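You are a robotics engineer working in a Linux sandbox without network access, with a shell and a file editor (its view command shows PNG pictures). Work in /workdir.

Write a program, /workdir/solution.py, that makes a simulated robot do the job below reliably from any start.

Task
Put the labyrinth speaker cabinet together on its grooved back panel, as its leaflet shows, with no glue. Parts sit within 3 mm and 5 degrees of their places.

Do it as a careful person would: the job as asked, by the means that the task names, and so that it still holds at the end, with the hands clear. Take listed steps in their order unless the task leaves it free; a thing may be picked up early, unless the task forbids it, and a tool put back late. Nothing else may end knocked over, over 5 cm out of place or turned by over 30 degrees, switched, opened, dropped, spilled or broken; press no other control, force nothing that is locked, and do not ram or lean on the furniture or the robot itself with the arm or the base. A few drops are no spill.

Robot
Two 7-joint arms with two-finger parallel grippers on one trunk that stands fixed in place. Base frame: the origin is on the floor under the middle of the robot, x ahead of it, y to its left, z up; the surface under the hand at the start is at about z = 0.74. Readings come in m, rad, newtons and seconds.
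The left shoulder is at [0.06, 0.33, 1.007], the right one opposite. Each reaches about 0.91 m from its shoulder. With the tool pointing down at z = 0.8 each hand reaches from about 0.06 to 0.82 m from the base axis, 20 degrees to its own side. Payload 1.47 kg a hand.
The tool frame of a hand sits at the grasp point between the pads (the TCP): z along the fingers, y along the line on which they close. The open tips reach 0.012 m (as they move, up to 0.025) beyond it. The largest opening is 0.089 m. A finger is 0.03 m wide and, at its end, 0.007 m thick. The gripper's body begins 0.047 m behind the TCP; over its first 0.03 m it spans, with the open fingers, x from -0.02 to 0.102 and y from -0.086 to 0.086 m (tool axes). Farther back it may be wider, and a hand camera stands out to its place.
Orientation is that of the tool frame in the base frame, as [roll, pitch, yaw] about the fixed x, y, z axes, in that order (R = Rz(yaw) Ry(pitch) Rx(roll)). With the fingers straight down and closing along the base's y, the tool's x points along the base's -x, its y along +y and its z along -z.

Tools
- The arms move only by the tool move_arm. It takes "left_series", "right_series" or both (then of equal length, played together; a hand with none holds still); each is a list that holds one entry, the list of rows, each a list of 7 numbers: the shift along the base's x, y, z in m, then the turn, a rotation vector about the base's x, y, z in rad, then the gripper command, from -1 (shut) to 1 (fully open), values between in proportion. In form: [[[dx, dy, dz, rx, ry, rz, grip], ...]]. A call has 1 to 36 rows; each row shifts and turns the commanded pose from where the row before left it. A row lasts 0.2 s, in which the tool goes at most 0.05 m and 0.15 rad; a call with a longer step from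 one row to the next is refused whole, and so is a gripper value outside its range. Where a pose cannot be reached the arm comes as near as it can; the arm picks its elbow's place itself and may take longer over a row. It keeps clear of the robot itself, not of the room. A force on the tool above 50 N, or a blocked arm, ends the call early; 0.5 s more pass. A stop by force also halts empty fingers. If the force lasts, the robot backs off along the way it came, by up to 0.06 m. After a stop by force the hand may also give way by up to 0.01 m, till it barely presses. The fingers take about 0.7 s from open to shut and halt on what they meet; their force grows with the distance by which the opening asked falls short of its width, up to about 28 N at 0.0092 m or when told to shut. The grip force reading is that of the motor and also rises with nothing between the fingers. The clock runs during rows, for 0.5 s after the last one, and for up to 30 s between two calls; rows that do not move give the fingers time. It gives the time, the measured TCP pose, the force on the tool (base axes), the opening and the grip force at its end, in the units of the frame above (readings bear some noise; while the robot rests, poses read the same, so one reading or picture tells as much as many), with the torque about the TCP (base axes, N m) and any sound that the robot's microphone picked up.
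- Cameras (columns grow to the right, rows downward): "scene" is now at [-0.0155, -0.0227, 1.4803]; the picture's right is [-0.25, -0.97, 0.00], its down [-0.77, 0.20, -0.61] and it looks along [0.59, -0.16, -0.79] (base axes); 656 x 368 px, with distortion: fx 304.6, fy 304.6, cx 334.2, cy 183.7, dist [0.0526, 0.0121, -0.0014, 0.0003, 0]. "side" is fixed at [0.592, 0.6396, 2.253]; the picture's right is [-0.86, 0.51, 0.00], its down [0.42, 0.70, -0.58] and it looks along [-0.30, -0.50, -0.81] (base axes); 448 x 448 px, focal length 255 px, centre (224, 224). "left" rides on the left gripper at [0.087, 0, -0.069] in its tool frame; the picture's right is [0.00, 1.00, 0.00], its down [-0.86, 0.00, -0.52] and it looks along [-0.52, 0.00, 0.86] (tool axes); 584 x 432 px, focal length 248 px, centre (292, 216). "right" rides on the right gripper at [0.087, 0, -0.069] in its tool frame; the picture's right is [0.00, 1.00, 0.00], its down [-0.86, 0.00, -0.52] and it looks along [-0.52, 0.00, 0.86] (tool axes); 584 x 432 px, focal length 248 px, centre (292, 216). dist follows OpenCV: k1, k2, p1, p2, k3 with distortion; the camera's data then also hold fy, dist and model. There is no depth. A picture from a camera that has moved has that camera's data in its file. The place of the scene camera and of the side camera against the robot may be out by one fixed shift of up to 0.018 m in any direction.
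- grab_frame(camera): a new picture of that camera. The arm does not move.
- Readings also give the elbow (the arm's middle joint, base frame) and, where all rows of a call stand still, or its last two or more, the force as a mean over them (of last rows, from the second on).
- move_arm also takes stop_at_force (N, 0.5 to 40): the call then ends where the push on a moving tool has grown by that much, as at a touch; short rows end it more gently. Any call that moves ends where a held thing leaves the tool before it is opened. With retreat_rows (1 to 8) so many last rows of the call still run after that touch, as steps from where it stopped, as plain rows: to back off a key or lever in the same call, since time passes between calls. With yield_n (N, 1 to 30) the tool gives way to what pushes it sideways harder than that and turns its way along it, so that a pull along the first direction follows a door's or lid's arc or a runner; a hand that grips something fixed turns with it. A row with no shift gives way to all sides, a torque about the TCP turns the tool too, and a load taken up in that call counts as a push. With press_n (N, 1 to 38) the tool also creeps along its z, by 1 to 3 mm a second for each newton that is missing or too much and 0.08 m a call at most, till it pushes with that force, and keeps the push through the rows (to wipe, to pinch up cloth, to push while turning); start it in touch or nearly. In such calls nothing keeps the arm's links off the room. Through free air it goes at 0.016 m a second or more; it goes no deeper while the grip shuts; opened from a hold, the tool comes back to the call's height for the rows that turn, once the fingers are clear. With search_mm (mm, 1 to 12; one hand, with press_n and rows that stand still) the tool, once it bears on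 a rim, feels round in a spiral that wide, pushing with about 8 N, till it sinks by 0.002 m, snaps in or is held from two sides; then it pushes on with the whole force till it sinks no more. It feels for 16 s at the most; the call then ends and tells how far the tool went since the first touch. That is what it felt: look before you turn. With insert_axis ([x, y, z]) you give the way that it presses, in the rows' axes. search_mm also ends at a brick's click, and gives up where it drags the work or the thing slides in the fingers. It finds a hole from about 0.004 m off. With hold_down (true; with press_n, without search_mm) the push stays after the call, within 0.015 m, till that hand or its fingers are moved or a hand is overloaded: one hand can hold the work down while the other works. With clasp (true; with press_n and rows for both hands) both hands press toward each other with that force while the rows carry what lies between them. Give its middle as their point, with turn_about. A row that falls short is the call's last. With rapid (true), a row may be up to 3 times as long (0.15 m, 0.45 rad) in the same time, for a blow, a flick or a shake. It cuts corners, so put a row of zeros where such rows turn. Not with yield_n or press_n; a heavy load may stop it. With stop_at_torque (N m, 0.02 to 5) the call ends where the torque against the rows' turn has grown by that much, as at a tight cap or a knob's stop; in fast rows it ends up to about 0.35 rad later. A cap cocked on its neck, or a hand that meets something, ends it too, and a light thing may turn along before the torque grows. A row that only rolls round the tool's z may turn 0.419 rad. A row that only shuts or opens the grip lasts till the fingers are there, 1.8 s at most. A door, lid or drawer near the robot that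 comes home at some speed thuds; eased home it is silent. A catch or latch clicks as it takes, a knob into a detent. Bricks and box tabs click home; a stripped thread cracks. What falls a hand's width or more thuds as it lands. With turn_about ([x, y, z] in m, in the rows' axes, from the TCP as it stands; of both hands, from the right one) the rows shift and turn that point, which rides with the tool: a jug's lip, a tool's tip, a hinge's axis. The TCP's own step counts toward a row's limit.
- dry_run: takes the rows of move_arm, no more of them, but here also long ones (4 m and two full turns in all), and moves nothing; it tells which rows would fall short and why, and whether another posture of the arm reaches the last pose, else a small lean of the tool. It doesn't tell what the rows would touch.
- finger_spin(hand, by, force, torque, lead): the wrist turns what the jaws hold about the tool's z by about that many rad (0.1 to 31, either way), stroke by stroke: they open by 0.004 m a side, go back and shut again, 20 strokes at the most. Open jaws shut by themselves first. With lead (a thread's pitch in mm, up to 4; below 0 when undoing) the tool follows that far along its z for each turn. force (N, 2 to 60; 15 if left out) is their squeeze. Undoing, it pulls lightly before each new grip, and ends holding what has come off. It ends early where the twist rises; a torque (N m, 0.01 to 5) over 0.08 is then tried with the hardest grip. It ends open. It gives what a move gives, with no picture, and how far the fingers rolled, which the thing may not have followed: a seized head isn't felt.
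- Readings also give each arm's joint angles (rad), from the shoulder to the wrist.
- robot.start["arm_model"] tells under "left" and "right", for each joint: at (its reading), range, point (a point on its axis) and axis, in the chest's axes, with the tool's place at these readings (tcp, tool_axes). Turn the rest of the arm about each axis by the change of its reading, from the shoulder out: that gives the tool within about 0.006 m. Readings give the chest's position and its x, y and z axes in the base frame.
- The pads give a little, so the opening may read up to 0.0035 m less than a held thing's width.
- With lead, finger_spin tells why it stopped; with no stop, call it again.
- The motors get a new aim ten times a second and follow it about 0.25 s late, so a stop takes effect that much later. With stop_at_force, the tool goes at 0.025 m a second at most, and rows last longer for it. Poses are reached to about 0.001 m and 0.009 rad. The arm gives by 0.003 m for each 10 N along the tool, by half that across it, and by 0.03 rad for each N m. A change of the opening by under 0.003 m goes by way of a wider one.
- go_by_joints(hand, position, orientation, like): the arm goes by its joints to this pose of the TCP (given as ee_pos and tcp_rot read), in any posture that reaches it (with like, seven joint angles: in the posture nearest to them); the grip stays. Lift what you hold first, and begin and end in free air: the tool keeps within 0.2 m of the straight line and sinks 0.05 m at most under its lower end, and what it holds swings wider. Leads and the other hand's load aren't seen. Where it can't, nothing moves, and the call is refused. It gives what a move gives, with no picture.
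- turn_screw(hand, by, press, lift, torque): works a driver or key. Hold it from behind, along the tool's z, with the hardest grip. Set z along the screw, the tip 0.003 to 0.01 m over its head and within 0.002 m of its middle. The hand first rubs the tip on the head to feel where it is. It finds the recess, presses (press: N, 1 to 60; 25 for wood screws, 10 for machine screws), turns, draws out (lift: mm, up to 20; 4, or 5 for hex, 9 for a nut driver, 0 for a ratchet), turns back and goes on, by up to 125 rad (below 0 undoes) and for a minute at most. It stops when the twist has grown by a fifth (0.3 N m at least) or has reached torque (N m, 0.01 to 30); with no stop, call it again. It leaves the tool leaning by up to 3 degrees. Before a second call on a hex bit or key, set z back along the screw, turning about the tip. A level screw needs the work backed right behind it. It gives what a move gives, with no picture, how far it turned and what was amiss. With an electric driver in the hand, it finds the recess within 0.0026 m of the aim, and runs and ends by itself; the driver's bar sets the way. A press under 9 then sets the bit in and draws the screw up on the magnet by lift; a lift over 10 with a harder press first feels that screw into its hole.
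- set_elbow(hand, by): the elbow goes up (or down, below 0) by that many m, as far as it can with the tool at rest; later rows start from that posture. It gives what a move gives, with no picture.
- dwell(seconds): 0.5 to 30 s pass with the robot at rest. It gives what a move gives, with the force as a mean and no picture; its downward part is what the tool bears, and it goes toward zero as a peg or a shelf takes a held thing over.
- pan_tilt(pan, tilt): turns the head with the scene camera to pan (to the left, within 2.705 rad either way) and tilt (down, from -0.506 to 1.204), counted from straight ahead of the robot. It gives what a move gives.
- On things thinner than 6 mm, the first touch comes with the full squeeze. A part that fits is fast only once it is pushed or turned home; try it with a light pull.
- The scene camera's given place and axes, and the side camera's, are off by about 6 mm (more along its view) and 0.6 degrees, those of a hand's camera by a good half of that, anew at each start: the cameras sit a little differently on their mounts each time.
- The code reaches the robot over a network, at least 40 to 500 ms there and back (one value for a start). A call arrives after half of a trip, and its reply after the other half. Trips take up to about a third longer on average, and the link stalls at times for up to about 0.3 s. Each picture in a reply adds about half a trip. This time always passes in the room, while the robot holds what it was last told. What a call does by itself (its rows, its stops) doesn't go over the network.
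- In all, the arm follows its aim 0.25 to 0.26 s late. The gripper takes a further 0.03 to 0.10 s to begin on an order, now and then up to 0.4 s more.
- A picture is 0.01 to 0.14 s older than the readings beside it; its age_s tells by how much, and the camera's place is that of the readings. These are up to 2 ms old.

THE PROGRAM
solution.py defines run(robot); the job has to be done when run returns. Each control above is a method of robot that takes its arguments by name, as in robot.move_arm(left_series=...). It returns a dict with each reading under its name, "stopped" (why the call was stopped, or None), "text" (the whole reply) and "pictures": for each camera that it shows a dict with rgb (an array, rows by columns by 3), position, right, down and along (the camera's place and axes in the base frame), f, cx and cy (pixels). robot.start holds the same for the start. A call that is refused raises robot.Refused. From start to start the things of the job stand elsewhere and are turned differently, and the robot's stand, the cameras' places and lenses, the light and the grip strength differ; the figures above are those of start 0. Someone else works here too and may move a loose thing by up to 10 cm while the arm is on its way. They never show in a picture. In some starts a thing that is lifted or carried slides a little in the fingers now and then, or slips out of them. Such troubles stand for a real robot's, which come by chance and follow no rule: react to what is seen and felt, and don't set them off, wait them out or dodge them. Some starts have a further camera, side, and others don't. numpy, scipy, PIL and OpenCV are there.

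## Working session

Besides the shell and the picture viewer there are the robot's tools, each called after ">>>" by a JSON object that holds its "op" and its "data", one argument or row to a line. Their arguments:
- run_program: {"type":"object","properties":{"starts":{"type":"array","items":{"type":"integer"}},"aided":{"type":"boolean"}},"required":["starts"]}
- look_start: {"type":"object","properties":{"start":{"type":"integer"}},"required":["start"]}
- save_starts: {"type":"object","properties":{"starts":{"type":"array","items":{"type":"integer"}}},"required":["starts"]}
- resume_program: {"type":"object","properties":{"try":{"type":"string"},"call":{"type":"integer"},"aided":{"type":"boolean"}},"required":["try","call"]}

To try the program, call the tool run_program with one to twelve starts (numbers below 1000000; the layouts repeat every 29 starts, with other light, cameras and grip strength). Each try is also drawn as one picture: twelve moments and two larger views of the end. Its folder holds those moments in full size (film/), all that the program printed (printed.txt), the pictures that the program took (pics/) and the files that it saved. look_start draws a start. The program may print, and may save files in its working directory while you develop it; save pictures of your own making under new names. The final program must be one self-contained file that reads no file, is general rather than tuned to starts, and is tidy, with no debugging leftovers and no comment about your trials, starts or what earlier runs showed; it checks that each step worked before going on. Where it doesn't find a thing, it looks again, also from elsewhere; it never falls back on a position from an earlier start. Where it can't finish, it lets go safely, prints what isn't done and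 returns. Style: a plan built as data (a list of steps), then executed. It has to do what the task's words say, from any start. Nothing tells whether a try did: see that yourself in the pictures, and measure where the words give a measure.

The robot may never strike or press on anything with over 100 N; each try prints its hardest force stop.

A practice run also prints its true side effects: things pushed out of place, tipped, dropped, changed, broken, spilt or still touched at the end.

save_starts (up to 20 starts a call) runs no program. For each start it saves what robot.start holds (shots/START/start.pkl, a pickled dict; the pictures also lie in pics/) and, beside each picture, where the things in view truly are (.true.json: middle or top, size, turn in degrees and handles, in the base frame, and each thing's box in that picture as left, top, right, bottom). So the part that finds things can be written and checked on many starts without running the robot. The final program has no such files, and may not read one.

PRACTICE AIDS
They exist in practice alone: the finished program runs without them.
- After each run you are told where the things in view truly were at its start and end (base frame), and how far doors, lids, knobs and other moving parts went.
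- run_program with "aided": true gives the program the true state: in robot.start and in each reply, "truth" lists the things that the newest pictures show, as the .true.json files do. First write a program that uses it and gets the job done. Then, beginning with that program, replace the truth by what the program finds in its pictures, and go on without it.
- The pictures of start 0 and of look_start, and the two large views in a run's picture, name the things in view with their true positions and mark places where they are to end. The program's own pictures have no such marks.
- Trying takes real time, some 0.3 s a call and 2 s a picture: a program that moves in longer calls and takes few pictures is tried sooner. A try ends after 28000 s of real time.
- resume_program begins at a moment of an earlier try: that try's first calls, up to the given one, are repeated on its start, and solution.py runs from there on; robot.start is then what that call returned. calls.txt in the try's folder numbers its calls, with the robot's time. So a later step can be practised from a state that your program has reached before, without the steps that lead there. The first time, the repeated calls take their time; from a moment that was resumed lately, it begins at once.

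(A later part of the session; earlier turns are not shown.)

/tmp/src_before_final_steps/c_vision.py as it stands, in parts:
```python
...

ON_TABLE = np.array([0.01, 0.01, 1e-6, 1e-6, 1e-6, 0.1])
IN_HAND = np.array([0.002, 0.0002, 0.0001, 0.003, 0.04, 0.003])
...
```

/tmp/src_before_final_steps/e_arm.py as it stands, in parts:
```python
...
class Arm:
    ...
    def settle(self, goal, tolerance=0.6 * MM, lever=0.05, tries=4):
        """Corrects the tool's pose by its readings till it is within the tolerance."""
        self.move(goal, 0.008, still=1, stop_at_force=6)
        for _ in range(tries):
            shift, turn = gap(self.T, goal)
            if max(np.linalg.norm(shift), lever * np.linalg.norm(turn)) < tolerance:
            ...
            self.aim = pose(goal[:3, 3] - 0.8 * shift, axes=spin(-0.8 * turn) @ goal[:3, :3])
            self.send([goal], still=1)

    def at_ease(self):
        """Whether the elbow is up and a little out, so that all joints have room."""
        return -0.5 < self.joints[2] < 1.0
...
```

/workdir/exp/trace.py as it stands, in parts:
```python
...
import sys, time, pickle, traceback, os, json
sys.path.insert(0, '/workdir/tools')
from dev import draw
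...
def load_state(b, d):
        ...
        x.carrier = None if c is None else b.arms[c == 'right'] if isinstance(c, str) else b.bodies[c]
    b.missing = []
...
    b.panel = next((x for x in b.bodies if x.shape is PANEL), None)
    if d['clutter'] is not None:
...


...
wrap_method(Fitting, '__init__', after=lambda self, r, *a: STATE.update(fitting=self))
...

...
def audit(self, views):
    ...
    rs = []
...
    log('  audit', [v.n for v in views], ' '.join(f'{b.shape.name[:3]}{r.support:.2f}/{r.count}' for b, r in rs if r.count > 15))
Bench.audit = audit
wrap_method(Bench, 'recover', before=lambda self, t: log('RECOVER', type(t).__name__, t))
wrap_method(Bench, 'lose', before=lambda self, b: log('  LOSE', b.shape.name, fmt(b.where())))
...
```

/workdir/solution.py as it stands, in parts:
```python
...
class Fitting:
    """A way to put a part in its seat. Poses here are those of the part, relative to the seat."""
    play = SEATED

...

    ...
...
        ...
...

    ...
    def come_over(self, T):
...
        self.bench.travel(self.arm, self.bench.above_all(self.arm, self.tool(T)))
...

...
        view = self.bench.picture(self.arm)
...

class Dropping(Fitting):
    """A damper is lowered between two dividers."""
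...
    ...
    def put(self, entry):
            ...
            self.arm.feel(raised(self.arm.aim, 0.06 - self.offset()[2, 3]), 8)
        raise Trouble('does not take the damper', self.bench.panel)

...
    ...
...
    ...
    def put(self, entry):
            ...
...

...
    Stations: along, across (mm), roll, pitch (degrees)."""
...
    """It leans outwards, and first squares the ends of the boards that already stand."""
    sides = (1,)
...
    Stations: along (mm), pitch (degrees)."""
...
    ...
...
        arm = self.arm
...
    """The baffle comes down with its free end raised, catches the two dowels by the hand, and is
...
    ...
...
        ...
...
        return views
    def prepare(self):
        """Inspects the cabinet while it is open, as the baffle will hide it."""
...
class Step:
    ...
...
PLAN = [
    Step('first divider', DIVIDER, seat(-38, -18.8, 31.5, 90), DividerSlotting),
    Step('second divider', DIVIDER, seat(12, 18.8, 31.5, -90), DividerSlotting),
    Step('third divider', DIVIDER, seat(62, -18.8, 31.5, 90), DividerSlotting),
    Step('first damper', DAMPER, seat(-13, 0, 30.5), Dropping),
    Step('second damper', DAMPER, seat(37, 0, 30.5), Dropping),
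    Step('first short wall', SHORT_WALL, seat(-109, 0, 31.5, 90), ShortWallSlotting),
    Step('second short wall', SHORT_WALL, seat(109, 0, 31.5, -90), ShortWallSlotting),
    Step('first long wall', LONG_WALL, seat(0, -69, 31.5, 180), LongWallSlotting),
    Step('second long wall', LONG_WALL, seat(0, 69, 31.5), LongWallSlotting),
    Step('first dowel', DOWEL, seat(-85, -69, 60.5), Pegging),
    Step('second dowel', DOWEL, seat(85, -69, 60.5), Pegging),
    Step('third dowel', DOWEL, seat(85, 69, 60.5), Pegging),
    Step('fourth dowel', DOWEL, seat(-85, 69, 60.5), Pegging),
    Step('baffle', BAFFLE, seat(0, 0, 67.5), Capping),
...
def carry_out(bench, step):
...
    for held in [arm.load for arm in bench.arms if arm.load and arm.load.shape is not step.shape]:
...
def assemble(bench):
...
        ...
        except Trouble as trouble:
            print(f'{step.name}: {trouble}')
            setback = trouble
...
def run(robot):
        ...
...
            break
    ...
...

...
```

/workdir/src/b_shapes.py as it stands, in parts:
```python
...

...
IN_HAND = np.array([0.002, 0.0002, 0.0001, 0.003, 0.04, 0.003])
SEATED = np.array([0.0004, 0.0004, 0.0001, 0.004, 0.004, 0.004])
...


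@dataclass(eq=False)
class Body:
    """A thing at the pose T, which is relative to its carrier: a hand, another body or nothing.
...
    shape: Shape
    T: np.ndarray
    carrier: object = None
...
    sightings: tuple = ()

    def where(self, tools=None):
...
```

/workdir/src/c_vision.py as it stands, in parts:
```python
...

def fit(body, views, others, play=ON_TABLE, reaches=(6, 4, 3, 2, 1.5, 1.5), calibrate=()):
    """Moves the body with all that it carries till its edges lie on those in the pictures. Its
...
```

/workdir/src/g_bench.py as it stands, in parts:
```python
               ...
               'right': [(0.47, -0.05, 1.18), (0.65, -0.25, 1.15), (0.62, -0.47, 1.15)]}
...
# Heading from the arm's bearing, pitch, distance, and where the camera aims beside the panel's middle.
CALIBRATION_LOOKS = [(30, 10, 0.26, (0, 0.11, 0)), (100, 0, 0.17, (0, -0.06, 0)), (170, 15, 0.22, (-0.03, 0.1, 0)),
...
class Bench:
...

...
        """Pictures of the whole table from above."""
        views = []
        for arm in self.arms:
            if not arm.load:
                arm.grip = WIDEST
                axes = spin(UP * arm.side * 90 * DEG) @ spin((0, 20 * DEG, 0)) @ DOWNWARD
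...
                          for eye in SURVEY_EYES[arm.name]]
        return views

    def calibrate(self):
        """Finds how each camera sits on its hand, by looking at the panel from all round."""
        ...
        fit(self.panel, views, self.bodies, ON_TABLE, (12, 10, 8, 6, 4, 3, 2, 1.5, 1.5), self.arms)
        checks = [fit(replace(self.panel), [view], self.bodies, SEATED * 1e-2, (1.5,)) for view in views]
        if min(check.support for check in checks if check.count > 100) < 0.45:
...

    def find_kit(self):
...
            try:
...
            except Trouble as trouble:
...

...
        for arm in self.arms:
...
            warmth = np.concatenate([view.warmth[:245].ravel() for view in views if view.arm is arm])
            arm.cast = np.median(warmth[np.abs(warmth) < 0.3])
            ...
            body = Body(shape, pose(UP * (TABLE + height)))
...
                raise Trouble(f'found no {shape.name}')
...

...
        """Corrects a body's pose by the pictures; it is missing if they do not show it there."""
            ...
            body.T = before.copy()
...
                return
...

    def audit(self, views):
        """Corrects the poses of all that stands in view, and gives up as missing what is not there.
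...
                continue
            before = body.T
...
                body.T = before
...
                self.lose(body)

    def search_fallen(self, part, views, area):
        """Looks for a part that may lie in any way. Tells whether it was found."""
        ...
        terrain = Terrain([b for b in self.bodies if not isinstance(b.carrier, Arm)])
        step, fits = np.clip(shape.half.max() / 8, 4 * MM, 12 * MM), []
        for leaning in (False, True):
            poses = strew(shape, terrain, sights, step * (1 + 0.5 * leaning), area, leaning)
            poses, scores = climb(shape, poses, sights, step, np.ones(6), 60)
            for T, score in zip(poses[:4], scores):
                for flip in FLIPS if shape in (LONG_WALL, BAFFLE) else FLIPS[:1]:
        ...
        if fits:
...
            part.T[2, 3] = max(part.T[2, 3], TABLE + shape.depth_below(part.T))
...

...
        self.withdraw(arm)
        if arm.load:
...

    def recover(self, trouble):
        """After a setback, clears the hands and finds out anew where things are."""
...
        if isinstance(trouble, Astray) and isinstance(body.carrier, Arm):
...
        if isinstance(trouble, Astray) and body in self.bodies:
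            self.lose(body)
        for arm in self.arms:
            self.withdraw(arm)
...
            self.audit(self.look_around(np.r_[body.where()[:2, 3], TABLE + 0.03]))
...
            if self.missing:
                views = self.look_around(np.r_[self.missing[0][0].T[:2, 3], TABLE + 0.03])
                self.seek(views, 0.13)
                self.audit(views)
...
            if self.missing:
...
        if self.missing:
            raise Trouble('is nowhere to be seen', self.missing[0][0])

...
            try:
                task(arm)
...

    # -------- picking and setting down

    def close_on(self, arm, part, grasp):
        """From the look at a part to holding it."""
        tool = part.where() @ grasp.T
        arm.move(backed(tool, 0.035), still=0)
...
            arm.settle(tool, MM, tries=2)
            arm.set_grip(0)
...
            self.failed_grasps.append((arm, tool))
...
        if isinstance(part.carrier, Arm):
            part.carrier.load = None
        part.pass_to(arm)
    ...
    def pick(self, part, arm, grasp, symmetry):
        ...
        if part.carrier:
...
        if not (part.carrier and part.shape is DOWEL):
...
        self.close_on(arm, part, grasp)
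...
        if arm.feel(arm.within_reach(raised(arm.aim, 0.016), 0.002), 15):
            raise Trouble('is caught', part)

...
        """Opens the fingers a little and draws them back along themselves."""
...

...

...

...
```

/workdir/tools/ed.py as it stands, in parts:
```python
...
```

View /workdir/view/m0.png

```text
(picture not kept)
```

```bash
cd /workdir; cp -r src /tmp/src_before_final_steps; cat > src/h_steps.py <<'E'


# ---------------------------------------------------------------- putting parts in their places

PRESS_DOWN = dict(insert_axis=[0, 0, -1])
MOST_SETBACKS = 8


class Fitting:
    """A way to put a part in its seat. Poses here are those of the part, relative to the seat."""
    play = SEATED

    def __init__(self, bench, part, step):
        self.bench, self.part, self.step = bench, part, step
        self.place = step.seat
        self.arm = None

    def seat(self):
        return self.bench.panel.T @ self.place

    def tool(self, T):
        return self.seat() @ T @ inverse(self.part.T)

    def offset(self):
        return inverse(self.seat()) @ self.part.where()

    def carry_out(self):
        self.prepare()
        entry = self.bench.deliver(self.part, [[self.seat() @ T for T in entry] for entry in self.entries()])
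        self.arm = self.part.carrier
        try:
            self.put(entry)
            self.arm.let_go()
        except Astray:
            if self.arm.load or np.linalg.norm(self.offset()[:3, 3]) > 0.02:
                raise
        self.bench.release(self.arm)
        self.part.carrier, self.part.T, self.part.play = self.bench.panel, self.place.copy(), self.play
        self.check()
        if not self.step.holds(self.bench, self.part):
            raise Astray('does not sit in its place', self.part)

    def prepare(self):
        pass

    def look(self):
        view = self.bench.picture(self.arm)
        self.bench.check_hold(self.part, [view])
        self.bench.refit(self.bench.panel, [view])

    def come_over(self, T):
        """Brings the part over the pose T, and looks."""
        self.bench.travel(self.arm, self.bench.above_all(self.arm, self.tool(T)))
        self.look()
        self.arm.move(self.bench.above_all(self.arm, self.tool(T)), still=0)

    def check(self):
        """Measures how the part sits, once the fingers are off it."""
        view = self.bench.picture(self.arm)
        self.bench.refit(self.bench.panel, [view])
        self.bench.refit(self.part, [view])


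class Dropping(Fitting):
    """A damper is lowered between two dividers."""
    play = SEATED * (1, 4, 2, 2, 2, 8)

    def entries(self):
        return [[np.eye(4)]]

    def put(self, entry):
        self.come_over(np.eye(4))
        for aside in (0, 0, 1, -1, 2, -2):
            self.arm.feel(self.tool(pose((0, 0, 0.06))), 5)
            self.look()
            self.arm.settle(self.tool(pose((aside * MM, 0, 0.057))), 0.4 * MM)
            self.arm.feel(self.tool(pose((aside * MM, 0, -0.003))), 4)
            if self.offset()[2, 3] < 2 * MM:
                return
            self.arm.feel(raised(self.arm.aim, 0.06 - self.offset()[2, 3]), 8)
        raise Trouble('does not take the damper', self.bench.panel)


class Tilting(Fitting):
    """A part comes down tilted, so that one edge of it finds its way in first, and is then pressed
    through a row of stations into its seat, which lies depth deeper. Heights count from the rim."""
    sides, before = (1, -1), ()
    asides = ((0, 0), (0, 0), (-1.5, 0), (1.5, 0), (0, 1), (0, -1))
    precision, enough = 0.35 * MM, 3 * MM

    def entries(self):
        return [[self.tilted(side, self.stations[0], 0), np.eye(4)] for side in self.sides]

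    def descend(self, T):
        """Sinks the part to just over the rim; if it touches before that, it has slid in the fingers."""
        self.arm.feel(self.tool(raised(T, 3 * MM)), 3)
        self.look()

    def put(self, entry):
        arm, side = self.arm, self.sides[entry]
        route = self.before + self.stations[:1]
        self.come_over(self.tilted(side, route[0], 6 * MM))
        arm.move(self.tool(self.tilted(side, route[0], 0.016)), still=0)
        for aside in self.asides:
            def target(station, height):
                return shifted(self.tilted(side, station, height), np.r_[aside, 0] * MM)

            self.descend(target(route[0], 2 * MM))
            for station in route:
                arm.settle(self.tool(target(station, 2 * MM)), self.precision, 1.3 * self.part.shape.half.max())
            arm.feel(self.tool(target(self.stations[0], -5 * MM)), 1.5)
            poses = [self.tool(target(station, self.heights().min() - self.depth)) for station in self.stations]
            arm.aim = poses[0]
            path = [T for a, b in zip(poses, poses[1:]) for T in arm.line(a, b, 0.005) + [b] * 2]
            arm.send(path, still=3, press_n=4, **PRESS_DOWN)
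            if self.heights().min() < self.depth - 3 * MM:
                arm.send([], still=10, press_n=9, **PRESS_DOWN)
                if self.heights().mean() < self.enough:
                    return
            arm.feel(raised(arm.aim, self.depth + 6 * MM - self.heights().min()), 12)
        raise Trouble(f'does not take the {self.part.shape.name}', self.bench.panel)


class Slotting(Tilting):
    """A board slides till its lowest edge meets the side of its groove, and is then set upright.
    Stations: along, across (mm), roll, pitch (degrees)."""
    depth, precision = 6 * MM, 0.6 * MM

    def tilted(self, side, station, height):
        along, across, roll, pitch = station
        corner = self.part.shape.half * (1, side, -1)
        return (pose((along * MM, side * across * MM, self.depth + height))
                @ turned_about(corner, (0, pitch * DEG, 0)) @ turned_about(corner, (-side * roll * DEG, 0, 0)))

    def heights(self):
        return apply(self.offset(), self.part.shape.corners[::2])[:, 2] + self.part.shape.half[2]


class DividerSlotting(Slotting):
    stations = ((-2, -1.5, 12, 0), (-2, 1, 12, 0), (-2, 0.3, 0, 0), (1, 0, 0, 0), (0, 0, 0, 0))


class ShortWallSlotting(Slotting):
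    stations = ((0, -2, 12, 0), (0, 1, 12, 0), (0, 0, 0, 0))

    def prepare(self):
        self.bench.make_room()


class LongWallSlotting(ShortWallSlotting):
    """It leans outwards, and first squares the ends of the boards that already stand."""
    sides = (1,)
    before = ((-1.5, 5, 12, 1),)
    stations = ((-1.5, -1.5, 12, 1), (1, -1.5, 12, 1), (0.3, 0.7, 12, 0), (0, 0, 0, 0))


class Pegging(Tilting):
    """A dowel, which the fingers hide, leans along the wall and slides to the rim of its hole.
    Stations: along (mm), pitch (degrees)."""
    depth, enough = 16 * MM, 12 * MM
    stations = ((-2, 16), (0.7, 16), (0.3, 0), (0, 0))

    def tilted(self, side, station, height):
        along, pitch = station
        corner = DOWEL.half * (side, 0, -1)
        return pose((side * along * MM, 0, self.depth + height)) @ turned_about(corner, (0, side * pitch * DEG, 0))

    def entries(self):
        return [[self.tilted(side, self.stations[0], 0), self.tilted(side, self.stations[-1], 0)] for side in self.sides]

    def heights(self):
        T = self.offset()
        return np.array([T[2, 3] - DOWEL.depth_below(T) + DOWEL.half[2]])

    def look(self):
        bench, view = self.bench, self.bench.picture(self.arm)
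        bench.refit(bench.panel, [view])
        mouth = Body(MOUTH, pose(np.r_[self.step.seat[:2, 3], 31.5 * MM]), bench.panel)
        fit(mouth, [view], [b for b in bench.bodies if b.shape is not LONG_WALL], MOUTH_PLAY, (4, 3, 2, 1.5))
        self.place = pose(np.r_[mouth.T[:2, 3], self.step.seat[2, 3]])

    def descend(self, T):
        self.arm.feel(self.tool(raised(T, 0.012)), 3)
        self.look()
        if self.arm.feel(self.tool(T), 1.5):
            self.part.T = self.part.T @ pose((0, 0, self.depth - self.heights()[0] - 0.5 * MM))
            self.arm.feel(raised(self.arm.aim, 2 * MM), 8)

    def check(self):
        """Pushes the dowel home with the shut fingertips, and takes its height from where they stop."""
        arm = self.arm
        arm.set_grip(0)
        top = pose(apply(self.seat(), (0, 0, DOWEL.half[2])) + UP * finger_reach(0), axes=tool_axes(heading_of(arm.T)))
        arm.move(raised(top, 0.018))
        if arm.feel(raised(top, -6 * MM), 3):
            arm.send([], still=5, press_n=8)
        excess = arm.T[2, 3] - top[2, 3]
        arm.move(raised(arm.aim, 0.03))
        self.part.T = raised(self.part.T, excess)


class Capping(Tilting):
    """The baffle comes down with its free end raised, catches the two dowels by the hand, and is
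    laid flat. Stations: along (mm), pitch (degrees)."""
    play, depth, sides = FREE, 14 * MM, (1,)
    stations = ((2, 10), (-0.7, 10), (-0.3, 3), (0, 0))

    def tilted(self, side, station, height):
        along, pitch = station
        return pose((along * MM, 0, self.depth + height)) @ turned_about((0.088, 0, -0.006), (0, pitch * DEG, 0))

    def heights(self):
        return apply(self.offset(), [(0.088, 0, -0.006), (-0.085, 0, -0.006)])[:, 2] + 0.006

    def inspect(self):
        views = self.bench.look_around(self.seat()[:3, 3])
        self.bench.audit(views)
        if not all(step.done(self.bench) for step in PLAN if step is not self.step):
            raise Trouble('the cabinet is not as it was left')
        return views

    def prepare(self):
        """Inspects the cabinet while it is open, as the baffle will hide it."""
        self.inspect()

    def look(self):
        self.bench.check_hold(self.part, [self.bench.picture(self.arm)])

    def check(self):
        self.bench.refit(self.part, self.inspect(), 0.7)


@dataclass(eq=False)
class Step:
    name: str
    shape: Shape
    seat: np.ndarray
    fitting: type

    def holds(self, bench, part):
        """Whether the part sits in this step's seat."""
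        shift, turn = gap(self.seat, part.T)
        return (part.shape is self.shape and part.carrier is bench.panel
                and np.linalg.norm(shift) < 2.5 * MM and np.linalg.norm(turn) < 4 * DEG)

    def done(self, bench):
        return any(self.holds(bench, part) for part in bench.bodies)


def seat(x, y, z, yaw=0):
    return pose(np.array([x, y, z]) * MM, yaw * DEG)


PLAN = [
    Step('first divider', DIVIDER, seat(-38, -18.8, 31.5, 90), DividerSlotting),
    Step('second divider', DIVIDER, seat(12, 18.8, 31.5, -90), DividerSlotting),
    Step('third divider', DIVIDER, seat(62, -18.8, 31.5, 90), DividerSlotting),
    Step('first damper', DAMPER, seat(-13, 0, 30.5), Dropping),
    Step('second damper', DAMPER, seat(37, 0, 30.5), Dropping),
    Step('first short wall', SHORT_WALL, seat(-109, 0, 31.5, 90), ShortWallSlotting),
    Step('second short wall', SHORT_WALL, seat(109, 0, 31.5, -90), ShortWallSlotting),
    Step('first long wall', LONG_WALL, seat(0, -69, 31.5, 180), LongWallSlotting),
    Step('second long wall', LONG_WALL, seat(0, 69, 31.5), LongWallSlotting),
    Step('first dowel', DOWEL, seat(-85, -69, 60.5), Pegging),
    Step('second dowel', DOWEL, seat(85, -69, 60.5), Pegging),
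    Step('third dowel', DOWEL, seat(85, 69, 60.5), Pegging),
    Step('fourth dowel', DOWEL, seat(-85, 69, 60.5), Pegging),
    Step('baffle', BAFFLE, seat(0, 0, 67.5), Capping),
]


def carry_out(bench, step):
    """Takes the part that is most in the way, or else the nearest one, to the step's seat."""
    for held in [arm.load for arm in bench.arms if arm.load and arm.load.shape is not step.shape]:
        bench.put_aside(held)
    loose = [b for b in bench.bodies if b.shape is step.shape and not any(s.holds(bench, b) for s in PLAN)]
    part = min(loose, key=lambda b: (not isinstance(b.carrier, Arm), b.carrier is not bench.panel,
                                     not b.sightings, b.where()[0, 3]))
    step.fitting(bench, part, step).carry_out()


def assemble(bench):
    """Works through the plan. After a setback it finds out how things stand, and goes on from there."""
    setback, setbacks = None, dict.fromkeys(PLAN, 0)
    step = PLAN[0]
    while step:
        try:
            if setback or bench.missing:
                bench.recover(setback)
                setback = None
            else:
                carry_out(bench, step)
            step = next((step for step in PLAN if not step.done(bench)), None)
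        except Trouble as trouble:
            print(f'{step.name}: {trouble}')
            setback = trouble
            setbacks[step] += 1
            if setbacks[step] > MOST_SETBACKS:
                raise


def run(robot):
    bench = Bench(robot)
    for stage in (Bench.find_kit, assemble):
        try:
            stage(bench)
        except (Trouble, robot.Refused) as trouble:
            print(f'Cannot go on: {trouble}')
            break
    bench.clear_hands()
    undone = [step.name for step in PLAN if not step.done(bench)]
    print('Not done: ' + ', '.join(undone) if undone else 'The cabinet is assembled.')
E
python3 - <<'E'
import sys; sys.path.insert(0,'/workdir/tools')
from ed import *
sub('src/b_shapes.py','''@dataclass(eq=False)
class Body:
    """A thing at the pose T, which is relative to its carrier: a hand, another body or nothing."""
    shape: Shape
    T: np.ndarray
    carrier: object = None
    sightings: tuple = ()
''','''# How far a thing may be from where it is thought to be: three shifts and three turns.
ON_TABLE = (0.01, 0.01, 1e-6, 1e-6, 1e-6, 0.1)
IN_HAND = np.array([0.002, 0.0002, 0.0001, 0.003, 0.04, 0.003])
SEATED = np.array([0.0004, 0.0004, 0.0001, 0.004, 0.004, 0.004])
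MOUTH_PLAY = (0.001, 0.002, 1e-6, 1e-6, 1e-6, 0.003)
FREE = (0.004, 0.004, 0.004, 0.06, 0.06, 0.06)
MOUNT_PLAY = (0.004, 0.004, 0.006, 0.007, 0.007, 0.007)


@dataclass(eq=False)
class Body:
    """A thing at the pose T, which is relative to its carrier: a hand, another body or nothing.
    Sightings are the views in which a fallen part was found."""
    shape: Shape
    T: np.ndarray
    carrier: object = None
    play: tuple = ON_TABLE
    sightings: tuple = ()
''')
between('src/c_vision.py','ON_TABLE = np.array','def fit(','')
sub('src/g_bench.py',"fit(replace(self.panel), [view], self.bodies, ON_TABLE * 1e-3, (1.5,))","fit(replace(self.panel), [view], self.bodies, SEATED * 1e-2, (1.5,))")
between('src/g_bench.py','    def survey(self):','    def calibrate','''    def survey(self, aside=(0, 0, 0)):
        """Pictures of the whole table from above."""
        views = []
        for arm in self.arms:
            if not arm.load:
                arm.grip = WIDEST
                axes = spin(UP * arm.side * 90 * DEG) @ spin((0, 20 * DEG, 0)) @ DOWNWARD
                views += [self.look(arm, pose(eye - axes @ CAMERA_MOUNT[:3, 3] + aside, axes=axes))
                          for eye in SURVEY_EYES[arm.name]]
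        return views

''')
sub('src/g_bench.py',"# Heading from","SURVEY_SHIFTS = [(0, 0, 0), (-0.05, 0.07, -0.04), (-0.08, -0.07, 0.03)]\n# Heading from")
sub('src/g_bench.py','''    def find_kit(self):
        views = self.survey()
        for arm in self.arms:
''','''    def find_kit(self):
        """Looks for the whole kit, if need be anew from elsewhere."""
        for aside in SURVEY_SHIFTS:
            try:
                return self.make_out_kit(self.survey(aside))
            except Trouble as trouble:
                print(trouble)
                self.bodies = []
        raise Trouble('the kit cannot be found')

    def make_out_kit(self, views):
        for arm in self.arms:
            arm.mount = CAMERA_MOUNT.copy()
''')
sub('src/g_bench.py',"def refit(self, body, views, play, least=0.5):","def refit(self, body, views, least=0.5):")
sub('src/g_bench.py',"if fit(body, views, self.bodies, play, reaches).support >= least:","if fit(body, views, self.bodies, body.play, reaches).support >= least:")
between('src/g_bench.py','    def audit(self, views):','    def search_fallen','''    def audit(self, views):
        """Corrects the poses of all that stands in view, and gives up as missing what is not there.
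        Dowels that are not loose show too faintly for that."""
        for body in sorted(self.bodies, key=lambda b: b.carrier is not None):
            faint = body.shape is REST or (body.shape is DOWEL and body.carrier is self.panel)
            if faint or body not in self.bodies or isinstance(body.carrier, Arm):
                continue
            before = body.T
            result = fit(body, views, self.bodies, body.play, (3, 2, 1.5))
            if result.count < 100 or result.support < 0.6:
                body.T = before
            if result.count >= 60 and result.support < 0.35:
                self.lose(body)

''')
sub('src/g_bench.py',"part.T, part.sightings = max(fits, key=lambda entry: entry[0])[2], tuple(views)","part.T, part.play, part.sightings = max(fits, key=lambda entry: entry[0])[2], FREE, tuple(views)")
between('src/g_bench.py','    def recover(self, trouble):','    # -------- picking','''    def unload(self, arm):
        """Sets down what a hand holds, however that lies in the fingers."""
        self.withdraw(arm)
        if arm.load:
            self.set_down(arm.load, self.free_stands(arm.load)[0], blind=True)

    def recover(self, trouble):
        """After a setback, clears the hands and finds out anew where things are."""
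        body = trouble and trouble.body
        if isinstance(trouble, Astray) and isinstance(body.carrier, Arm):
            self.unload(body.carrier)
        if isinstance(trouble, Astray) and body in self.bodies:
            self.lose(body)
        for arm in self.arms:
            self.withdraw(arm)
        if body and not self.missing:
            self.audit(self.look_around(np.r_[body.where()[:2, 3], TABLE + 0.03]))
        for _ in range(2):
            if self.missing:
                views = self.look_around(np.r_[self.missing[0][0].T[:2, 3], TABLE + 0.03])
                self.seek(views, 0.13)
                self.audit(views)
        for aside in SURVEY_SHIFTS:
            if self.missing:
                self.seek(self.survey(aside), 1.0)
        if self.missing:
            raise Trouble('is nowhere to be seen', self.missing[0][0])

    def clear_hands(self):
        for task, arm in [(task, arm) for task in (self.unload, self.park) for arm in self.arms]:
            try:
                task(arm)
            except (Trouble, self.robot.Refused) as trouble:
                print(f'The {arm.name} hand is not clear: {trouble}')

''')
between('src/g_bench.py','    def close_on(','        if isinstance(part.carrier, Arm):\n            part.carrier.load = None','''    def close_on(self, arm, part, grasp):
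        """From the look at a part to holding it."""
        tool = part.where() @ grasp.T
        arm.move(backed(tool, 0.035), still=0)
        blocked = arm.feel(tool, 6)
        if not blocked:
            arm.settle(tool, MM, tries=2)
            arm.set_grip(0)
        if blocked or not -4.5 * MM < arm.opening - grasp.width < 2 * MM:
            self.failed_grasps.append((arm, tool))
            arm.set_grip(grasp.opening)
            arm.feel(arm.within_reach(backed(tool, 0.06)), 12)
            raise Trouble('does not come between the fingers', part)
''')
sub('src/g_bench.py','''            self.refit(part.carrier, [view], ON_TABLE)
        if not (part.carrier and part.shape is DOWEL):
            self.refit(part, [view, *part.sightings], FREE if part.sightings else ON_TABLE)
        self.close_on(arm, part, grasp)
        part.sightings = ()
''','''            self.refit(part.carrier, [view])
        if not (part.carrier and part.shape is DOWEL):
            self.refit(part, [view, *part.sightings])
        self.close_on(arm, part, grasp)
        part.play, part.sightings = ON_TABLE, ()
''')
between('src/g_bench.py','    def release(','    def free_stands','''    def release(self, arm):
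        """Opens the fingers a little and draws them back along themselves."""
        arm.set_grip(arm.grasp.width + 0.01)
        arm.feel(backed(arm.aim, 0.012), 8)
        arm.move(arm.within_reach(backed(arm.aim, 0.06)))

''')
sub('src/g_bench.py','''        self.release(arm)
        part.T = pose(np.r_''','''        arm.let_go()
        self.release(arm)
        part.T = pose(np.r_''')
sub('src/g_bench.py','''        """Puts aside any loose part that reaches into the space of the cabinet."""
''','''        """With both hands free, puts aside any loose part that reaches into the space of the cabinet."""
''')
sub('src/g_bench.py','''            if box_distance(apply(part.T, part.shape.skin), self.panel.T, CABINET.half).min() < 0.015:
''','''            near = box_distance(apply(part.T, part.shape.skin), self.panel.T, CABINET.half).min() < 0.015
            if near and not any(arm.load for arm in self.arms):
''')
sub('src/g_bench.py',"[Body(s, T.copy(), body) for s, T in riders]","[Body(s, T.copy(), body, SEATED if s is DOWEL else ON_TABLE) for s, T in riders]")
# trace
sub('exp/trace.py',"wrap_method(Fitting, 'leave', before=lambda self: log('  leave', fmt(self.offset()), 'q', self.arm.joints), after=lambda self, r: log('  seated'))",
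"""for _c in (Dropping, Tilting):
    wrap_method(_c, 'put', after=lambda self, r, e: log('  leave', fmt(self.offset()), 'q', self.arm.joints))
for _c in (Fitting, Pegging, Capping):
    wrap_method(_c, 'check', after=lambda self, r: log('  SEATED', fmt(inverse(self.step.seat) @ self.part.T)))
wrap_method(Pegging, 'descend', after=lambda self, r, T: log('  dowel in hand', fmt(self.part.T), 'hole', (self.place - self.step.seat)[:2, 3] * 1e3))""")
sub('exp/trace.py',"FREE * 1e-3","SEATED * 1e-2")
sub('exp/trace.py',"rs = [(b, _fit(replace(b), views, [o for o in self.bodies if o is not b], SEATED, (3, 2, 1.5))) for b in self.bodies if not isinstance(b.carrier, Arm)]",
"""rs = []
    for b in self.bodies:
        if not isinstance(b.carrier, Arm):
            T = b.T; rs.append((b, _fit(b, views, self.bodies, SEATED, (3, 2, 1.5)))); b.T = T""")
sub('exp/trace.py',"    b.missing = []\n","""    b.missing = []
    for x in b.bodies:
        if x.carrier and x.carrier.shape is PANEL: x.play = Dropping.play if x.shape is DAMPER else SEATED
        elif x.carrier and x.shape is DOWEL: x.play = SEATED
""")
sub('exp/trace.py',"log('RECOVER', t))","log('RECOVER', type(t).__name__, t))")
E
./build.sh exp/trace.py; python3 -m pyflakes solution.py 2>/dev/null | head; grep -n "ON_TABLE" src/*.py | cut -c1-150
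```

```text
1961 solution.py
src/b_shapes.py:181:ON_TABLE = (0.01, 0.01, 1e-6, 1e-6, 1e-6, 0.1)
src/b_shapes.py:196:    play: tuple = ON_TABLE
src/c_vision.py:127:def fit(body, views, others, play=ON_TABLE, reaches=(6, 4, 3, 2, 1.5, 1.5), calibrate=()):
src/g_bench.py:117:        fit(self.panel, views, self.bodies, ON_TABLE, (12, 10, 8, 6, 4, 3, 2, 1.5, 1.5), self.arms)
src/g_bench.py:152:            if not self.search(body, [Body(s, T.copy(), body, SEATED if s is DOWEL else ON_TABLE) for s, T in riders], views):
src/g_bench.py:156:                fit(body, views, self.bodies, ON_TABLE, (8, 6, 4, 3, 2), self.arms)
src/g_bench.py:326:        part.play, part.sightings = ON_TABLE, ()
```

```bash
cd /workdir; python3 - <<'E'
import sys; sys.path.insert(0,'/workdir/tools')
from ed import *
sub('src/h_steps.py',"raise Astray('does not sit in its place', self.part)","raise Trouble('does not sit in its place', self.part)")
sub('src/h_steps.py',"""        self.part.T = raised(self.part.T, excess)
""","""        if excess < -2.5 * MM:
            raise Astray('is not in its hole', self.part)
        self.part.T = raised(self.part.T, excess)
""")
sub('src/h_steps.py',"""                arm.settle(self.tool(target(station, 2 * MM)), self.precision, 1.3 * self.part.shape.half.max())
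""","""                if arm.settle(self.tool(target(station, 2 * MM)), self.precision, 1.3 * self.part.shape.half.max()):
                    raise Trouble(f'is not clear for the {self.part.shape.name}', self.bench.panel)
""")
sub('src/h_steps.py',"self.depth + 6 * MM - self.heights().min()), 12)","max(self.depth - self.heights().min(), 0) + 6 * MM), 12)")
sub('src/h_steps.py','''"""Sinks the part to just over the rim; if it touches before that, it has slid in the fingers."""''','''"""Sinks the part to just over the pose, and finds out whether it has slid in the fingers."""''')
sub('src/e_arm.py','''        """Corrects the tool's pose by its readings till it is within the tolerance."""
        self.move(goal, 0.008, still=1, stop_at_force=6)
        for _ in range(tries):
''','''        """Goes to a pose and corrects it by the readings. Tells whether something stopped the tool."""
        if self.move(goal, 0.008, still=1, stop_at_force=6):
            return True
        for _ in range(tries):
''')
sub('src/e_arm.py','''            self.send([goal], still=1)

''','''            self.send([goal], still=1)
        return False

''')
sub('src/g_bench.py','''        blocked = arm.feel(tool, 6)
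        if not blocked:
            arm.settle(tool, MM, tries=2)
            arm.set_grip(0)
        if blocked or not''','''        stopped = arm.feel(tool, 6) or arm.settle(tool, MM, tries=2) or arm.set_grip(0)
        if stopped or not''')
sub('src/g_bench.py','''        step, fits = np.clip(shape.half.max() / 8, 4 * MM, 12 * MM), []
        for leaning in (False, True):
            poses = strew(shape, terrain, sights, step * (1 + 0.5 * leaning), area, leaning)
            poses, scores = climb(shape, poses, sights, step, np.ones(6), 60)
''','''        step, last, fits = np.clip(shape.half.max() / 8, 4 * MM, 12 * MM), part.T[None], []
        for leaning in (False, True):
            poses = strew(shape, terrain, sights, step * (1 + 0.5 * leaning), area, leaning)
            poses, scores = climb(shape, np.concatenate([poses, last]), sights, step, np.ones(6), 60)
''')
E
./build.sh exp/trace.py; mv exp/resume.txt exp/resume.old; cat > tools/sum.sh <<'E'
#!/bin/bash
# sum.sh prefix : one short summary per run
for d in /workdir/runs/$1*; do
  echo "== $(basename $d) $(grep -c SEATED $d/log.txt) seated; $(grep END $d/log.txt | tr -s ' ')"
  grep -E "RECOVER|LOSE|FALLEN|REFUSED|Error|hand over|set down|dry:" $d/log.txt | sed -E 's/ +/ /g' | cut -c1-${2:-170} | head -${3:-12}
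done
E
chmod +x tools/sum.sh
```

```text
1963 solution.py
```

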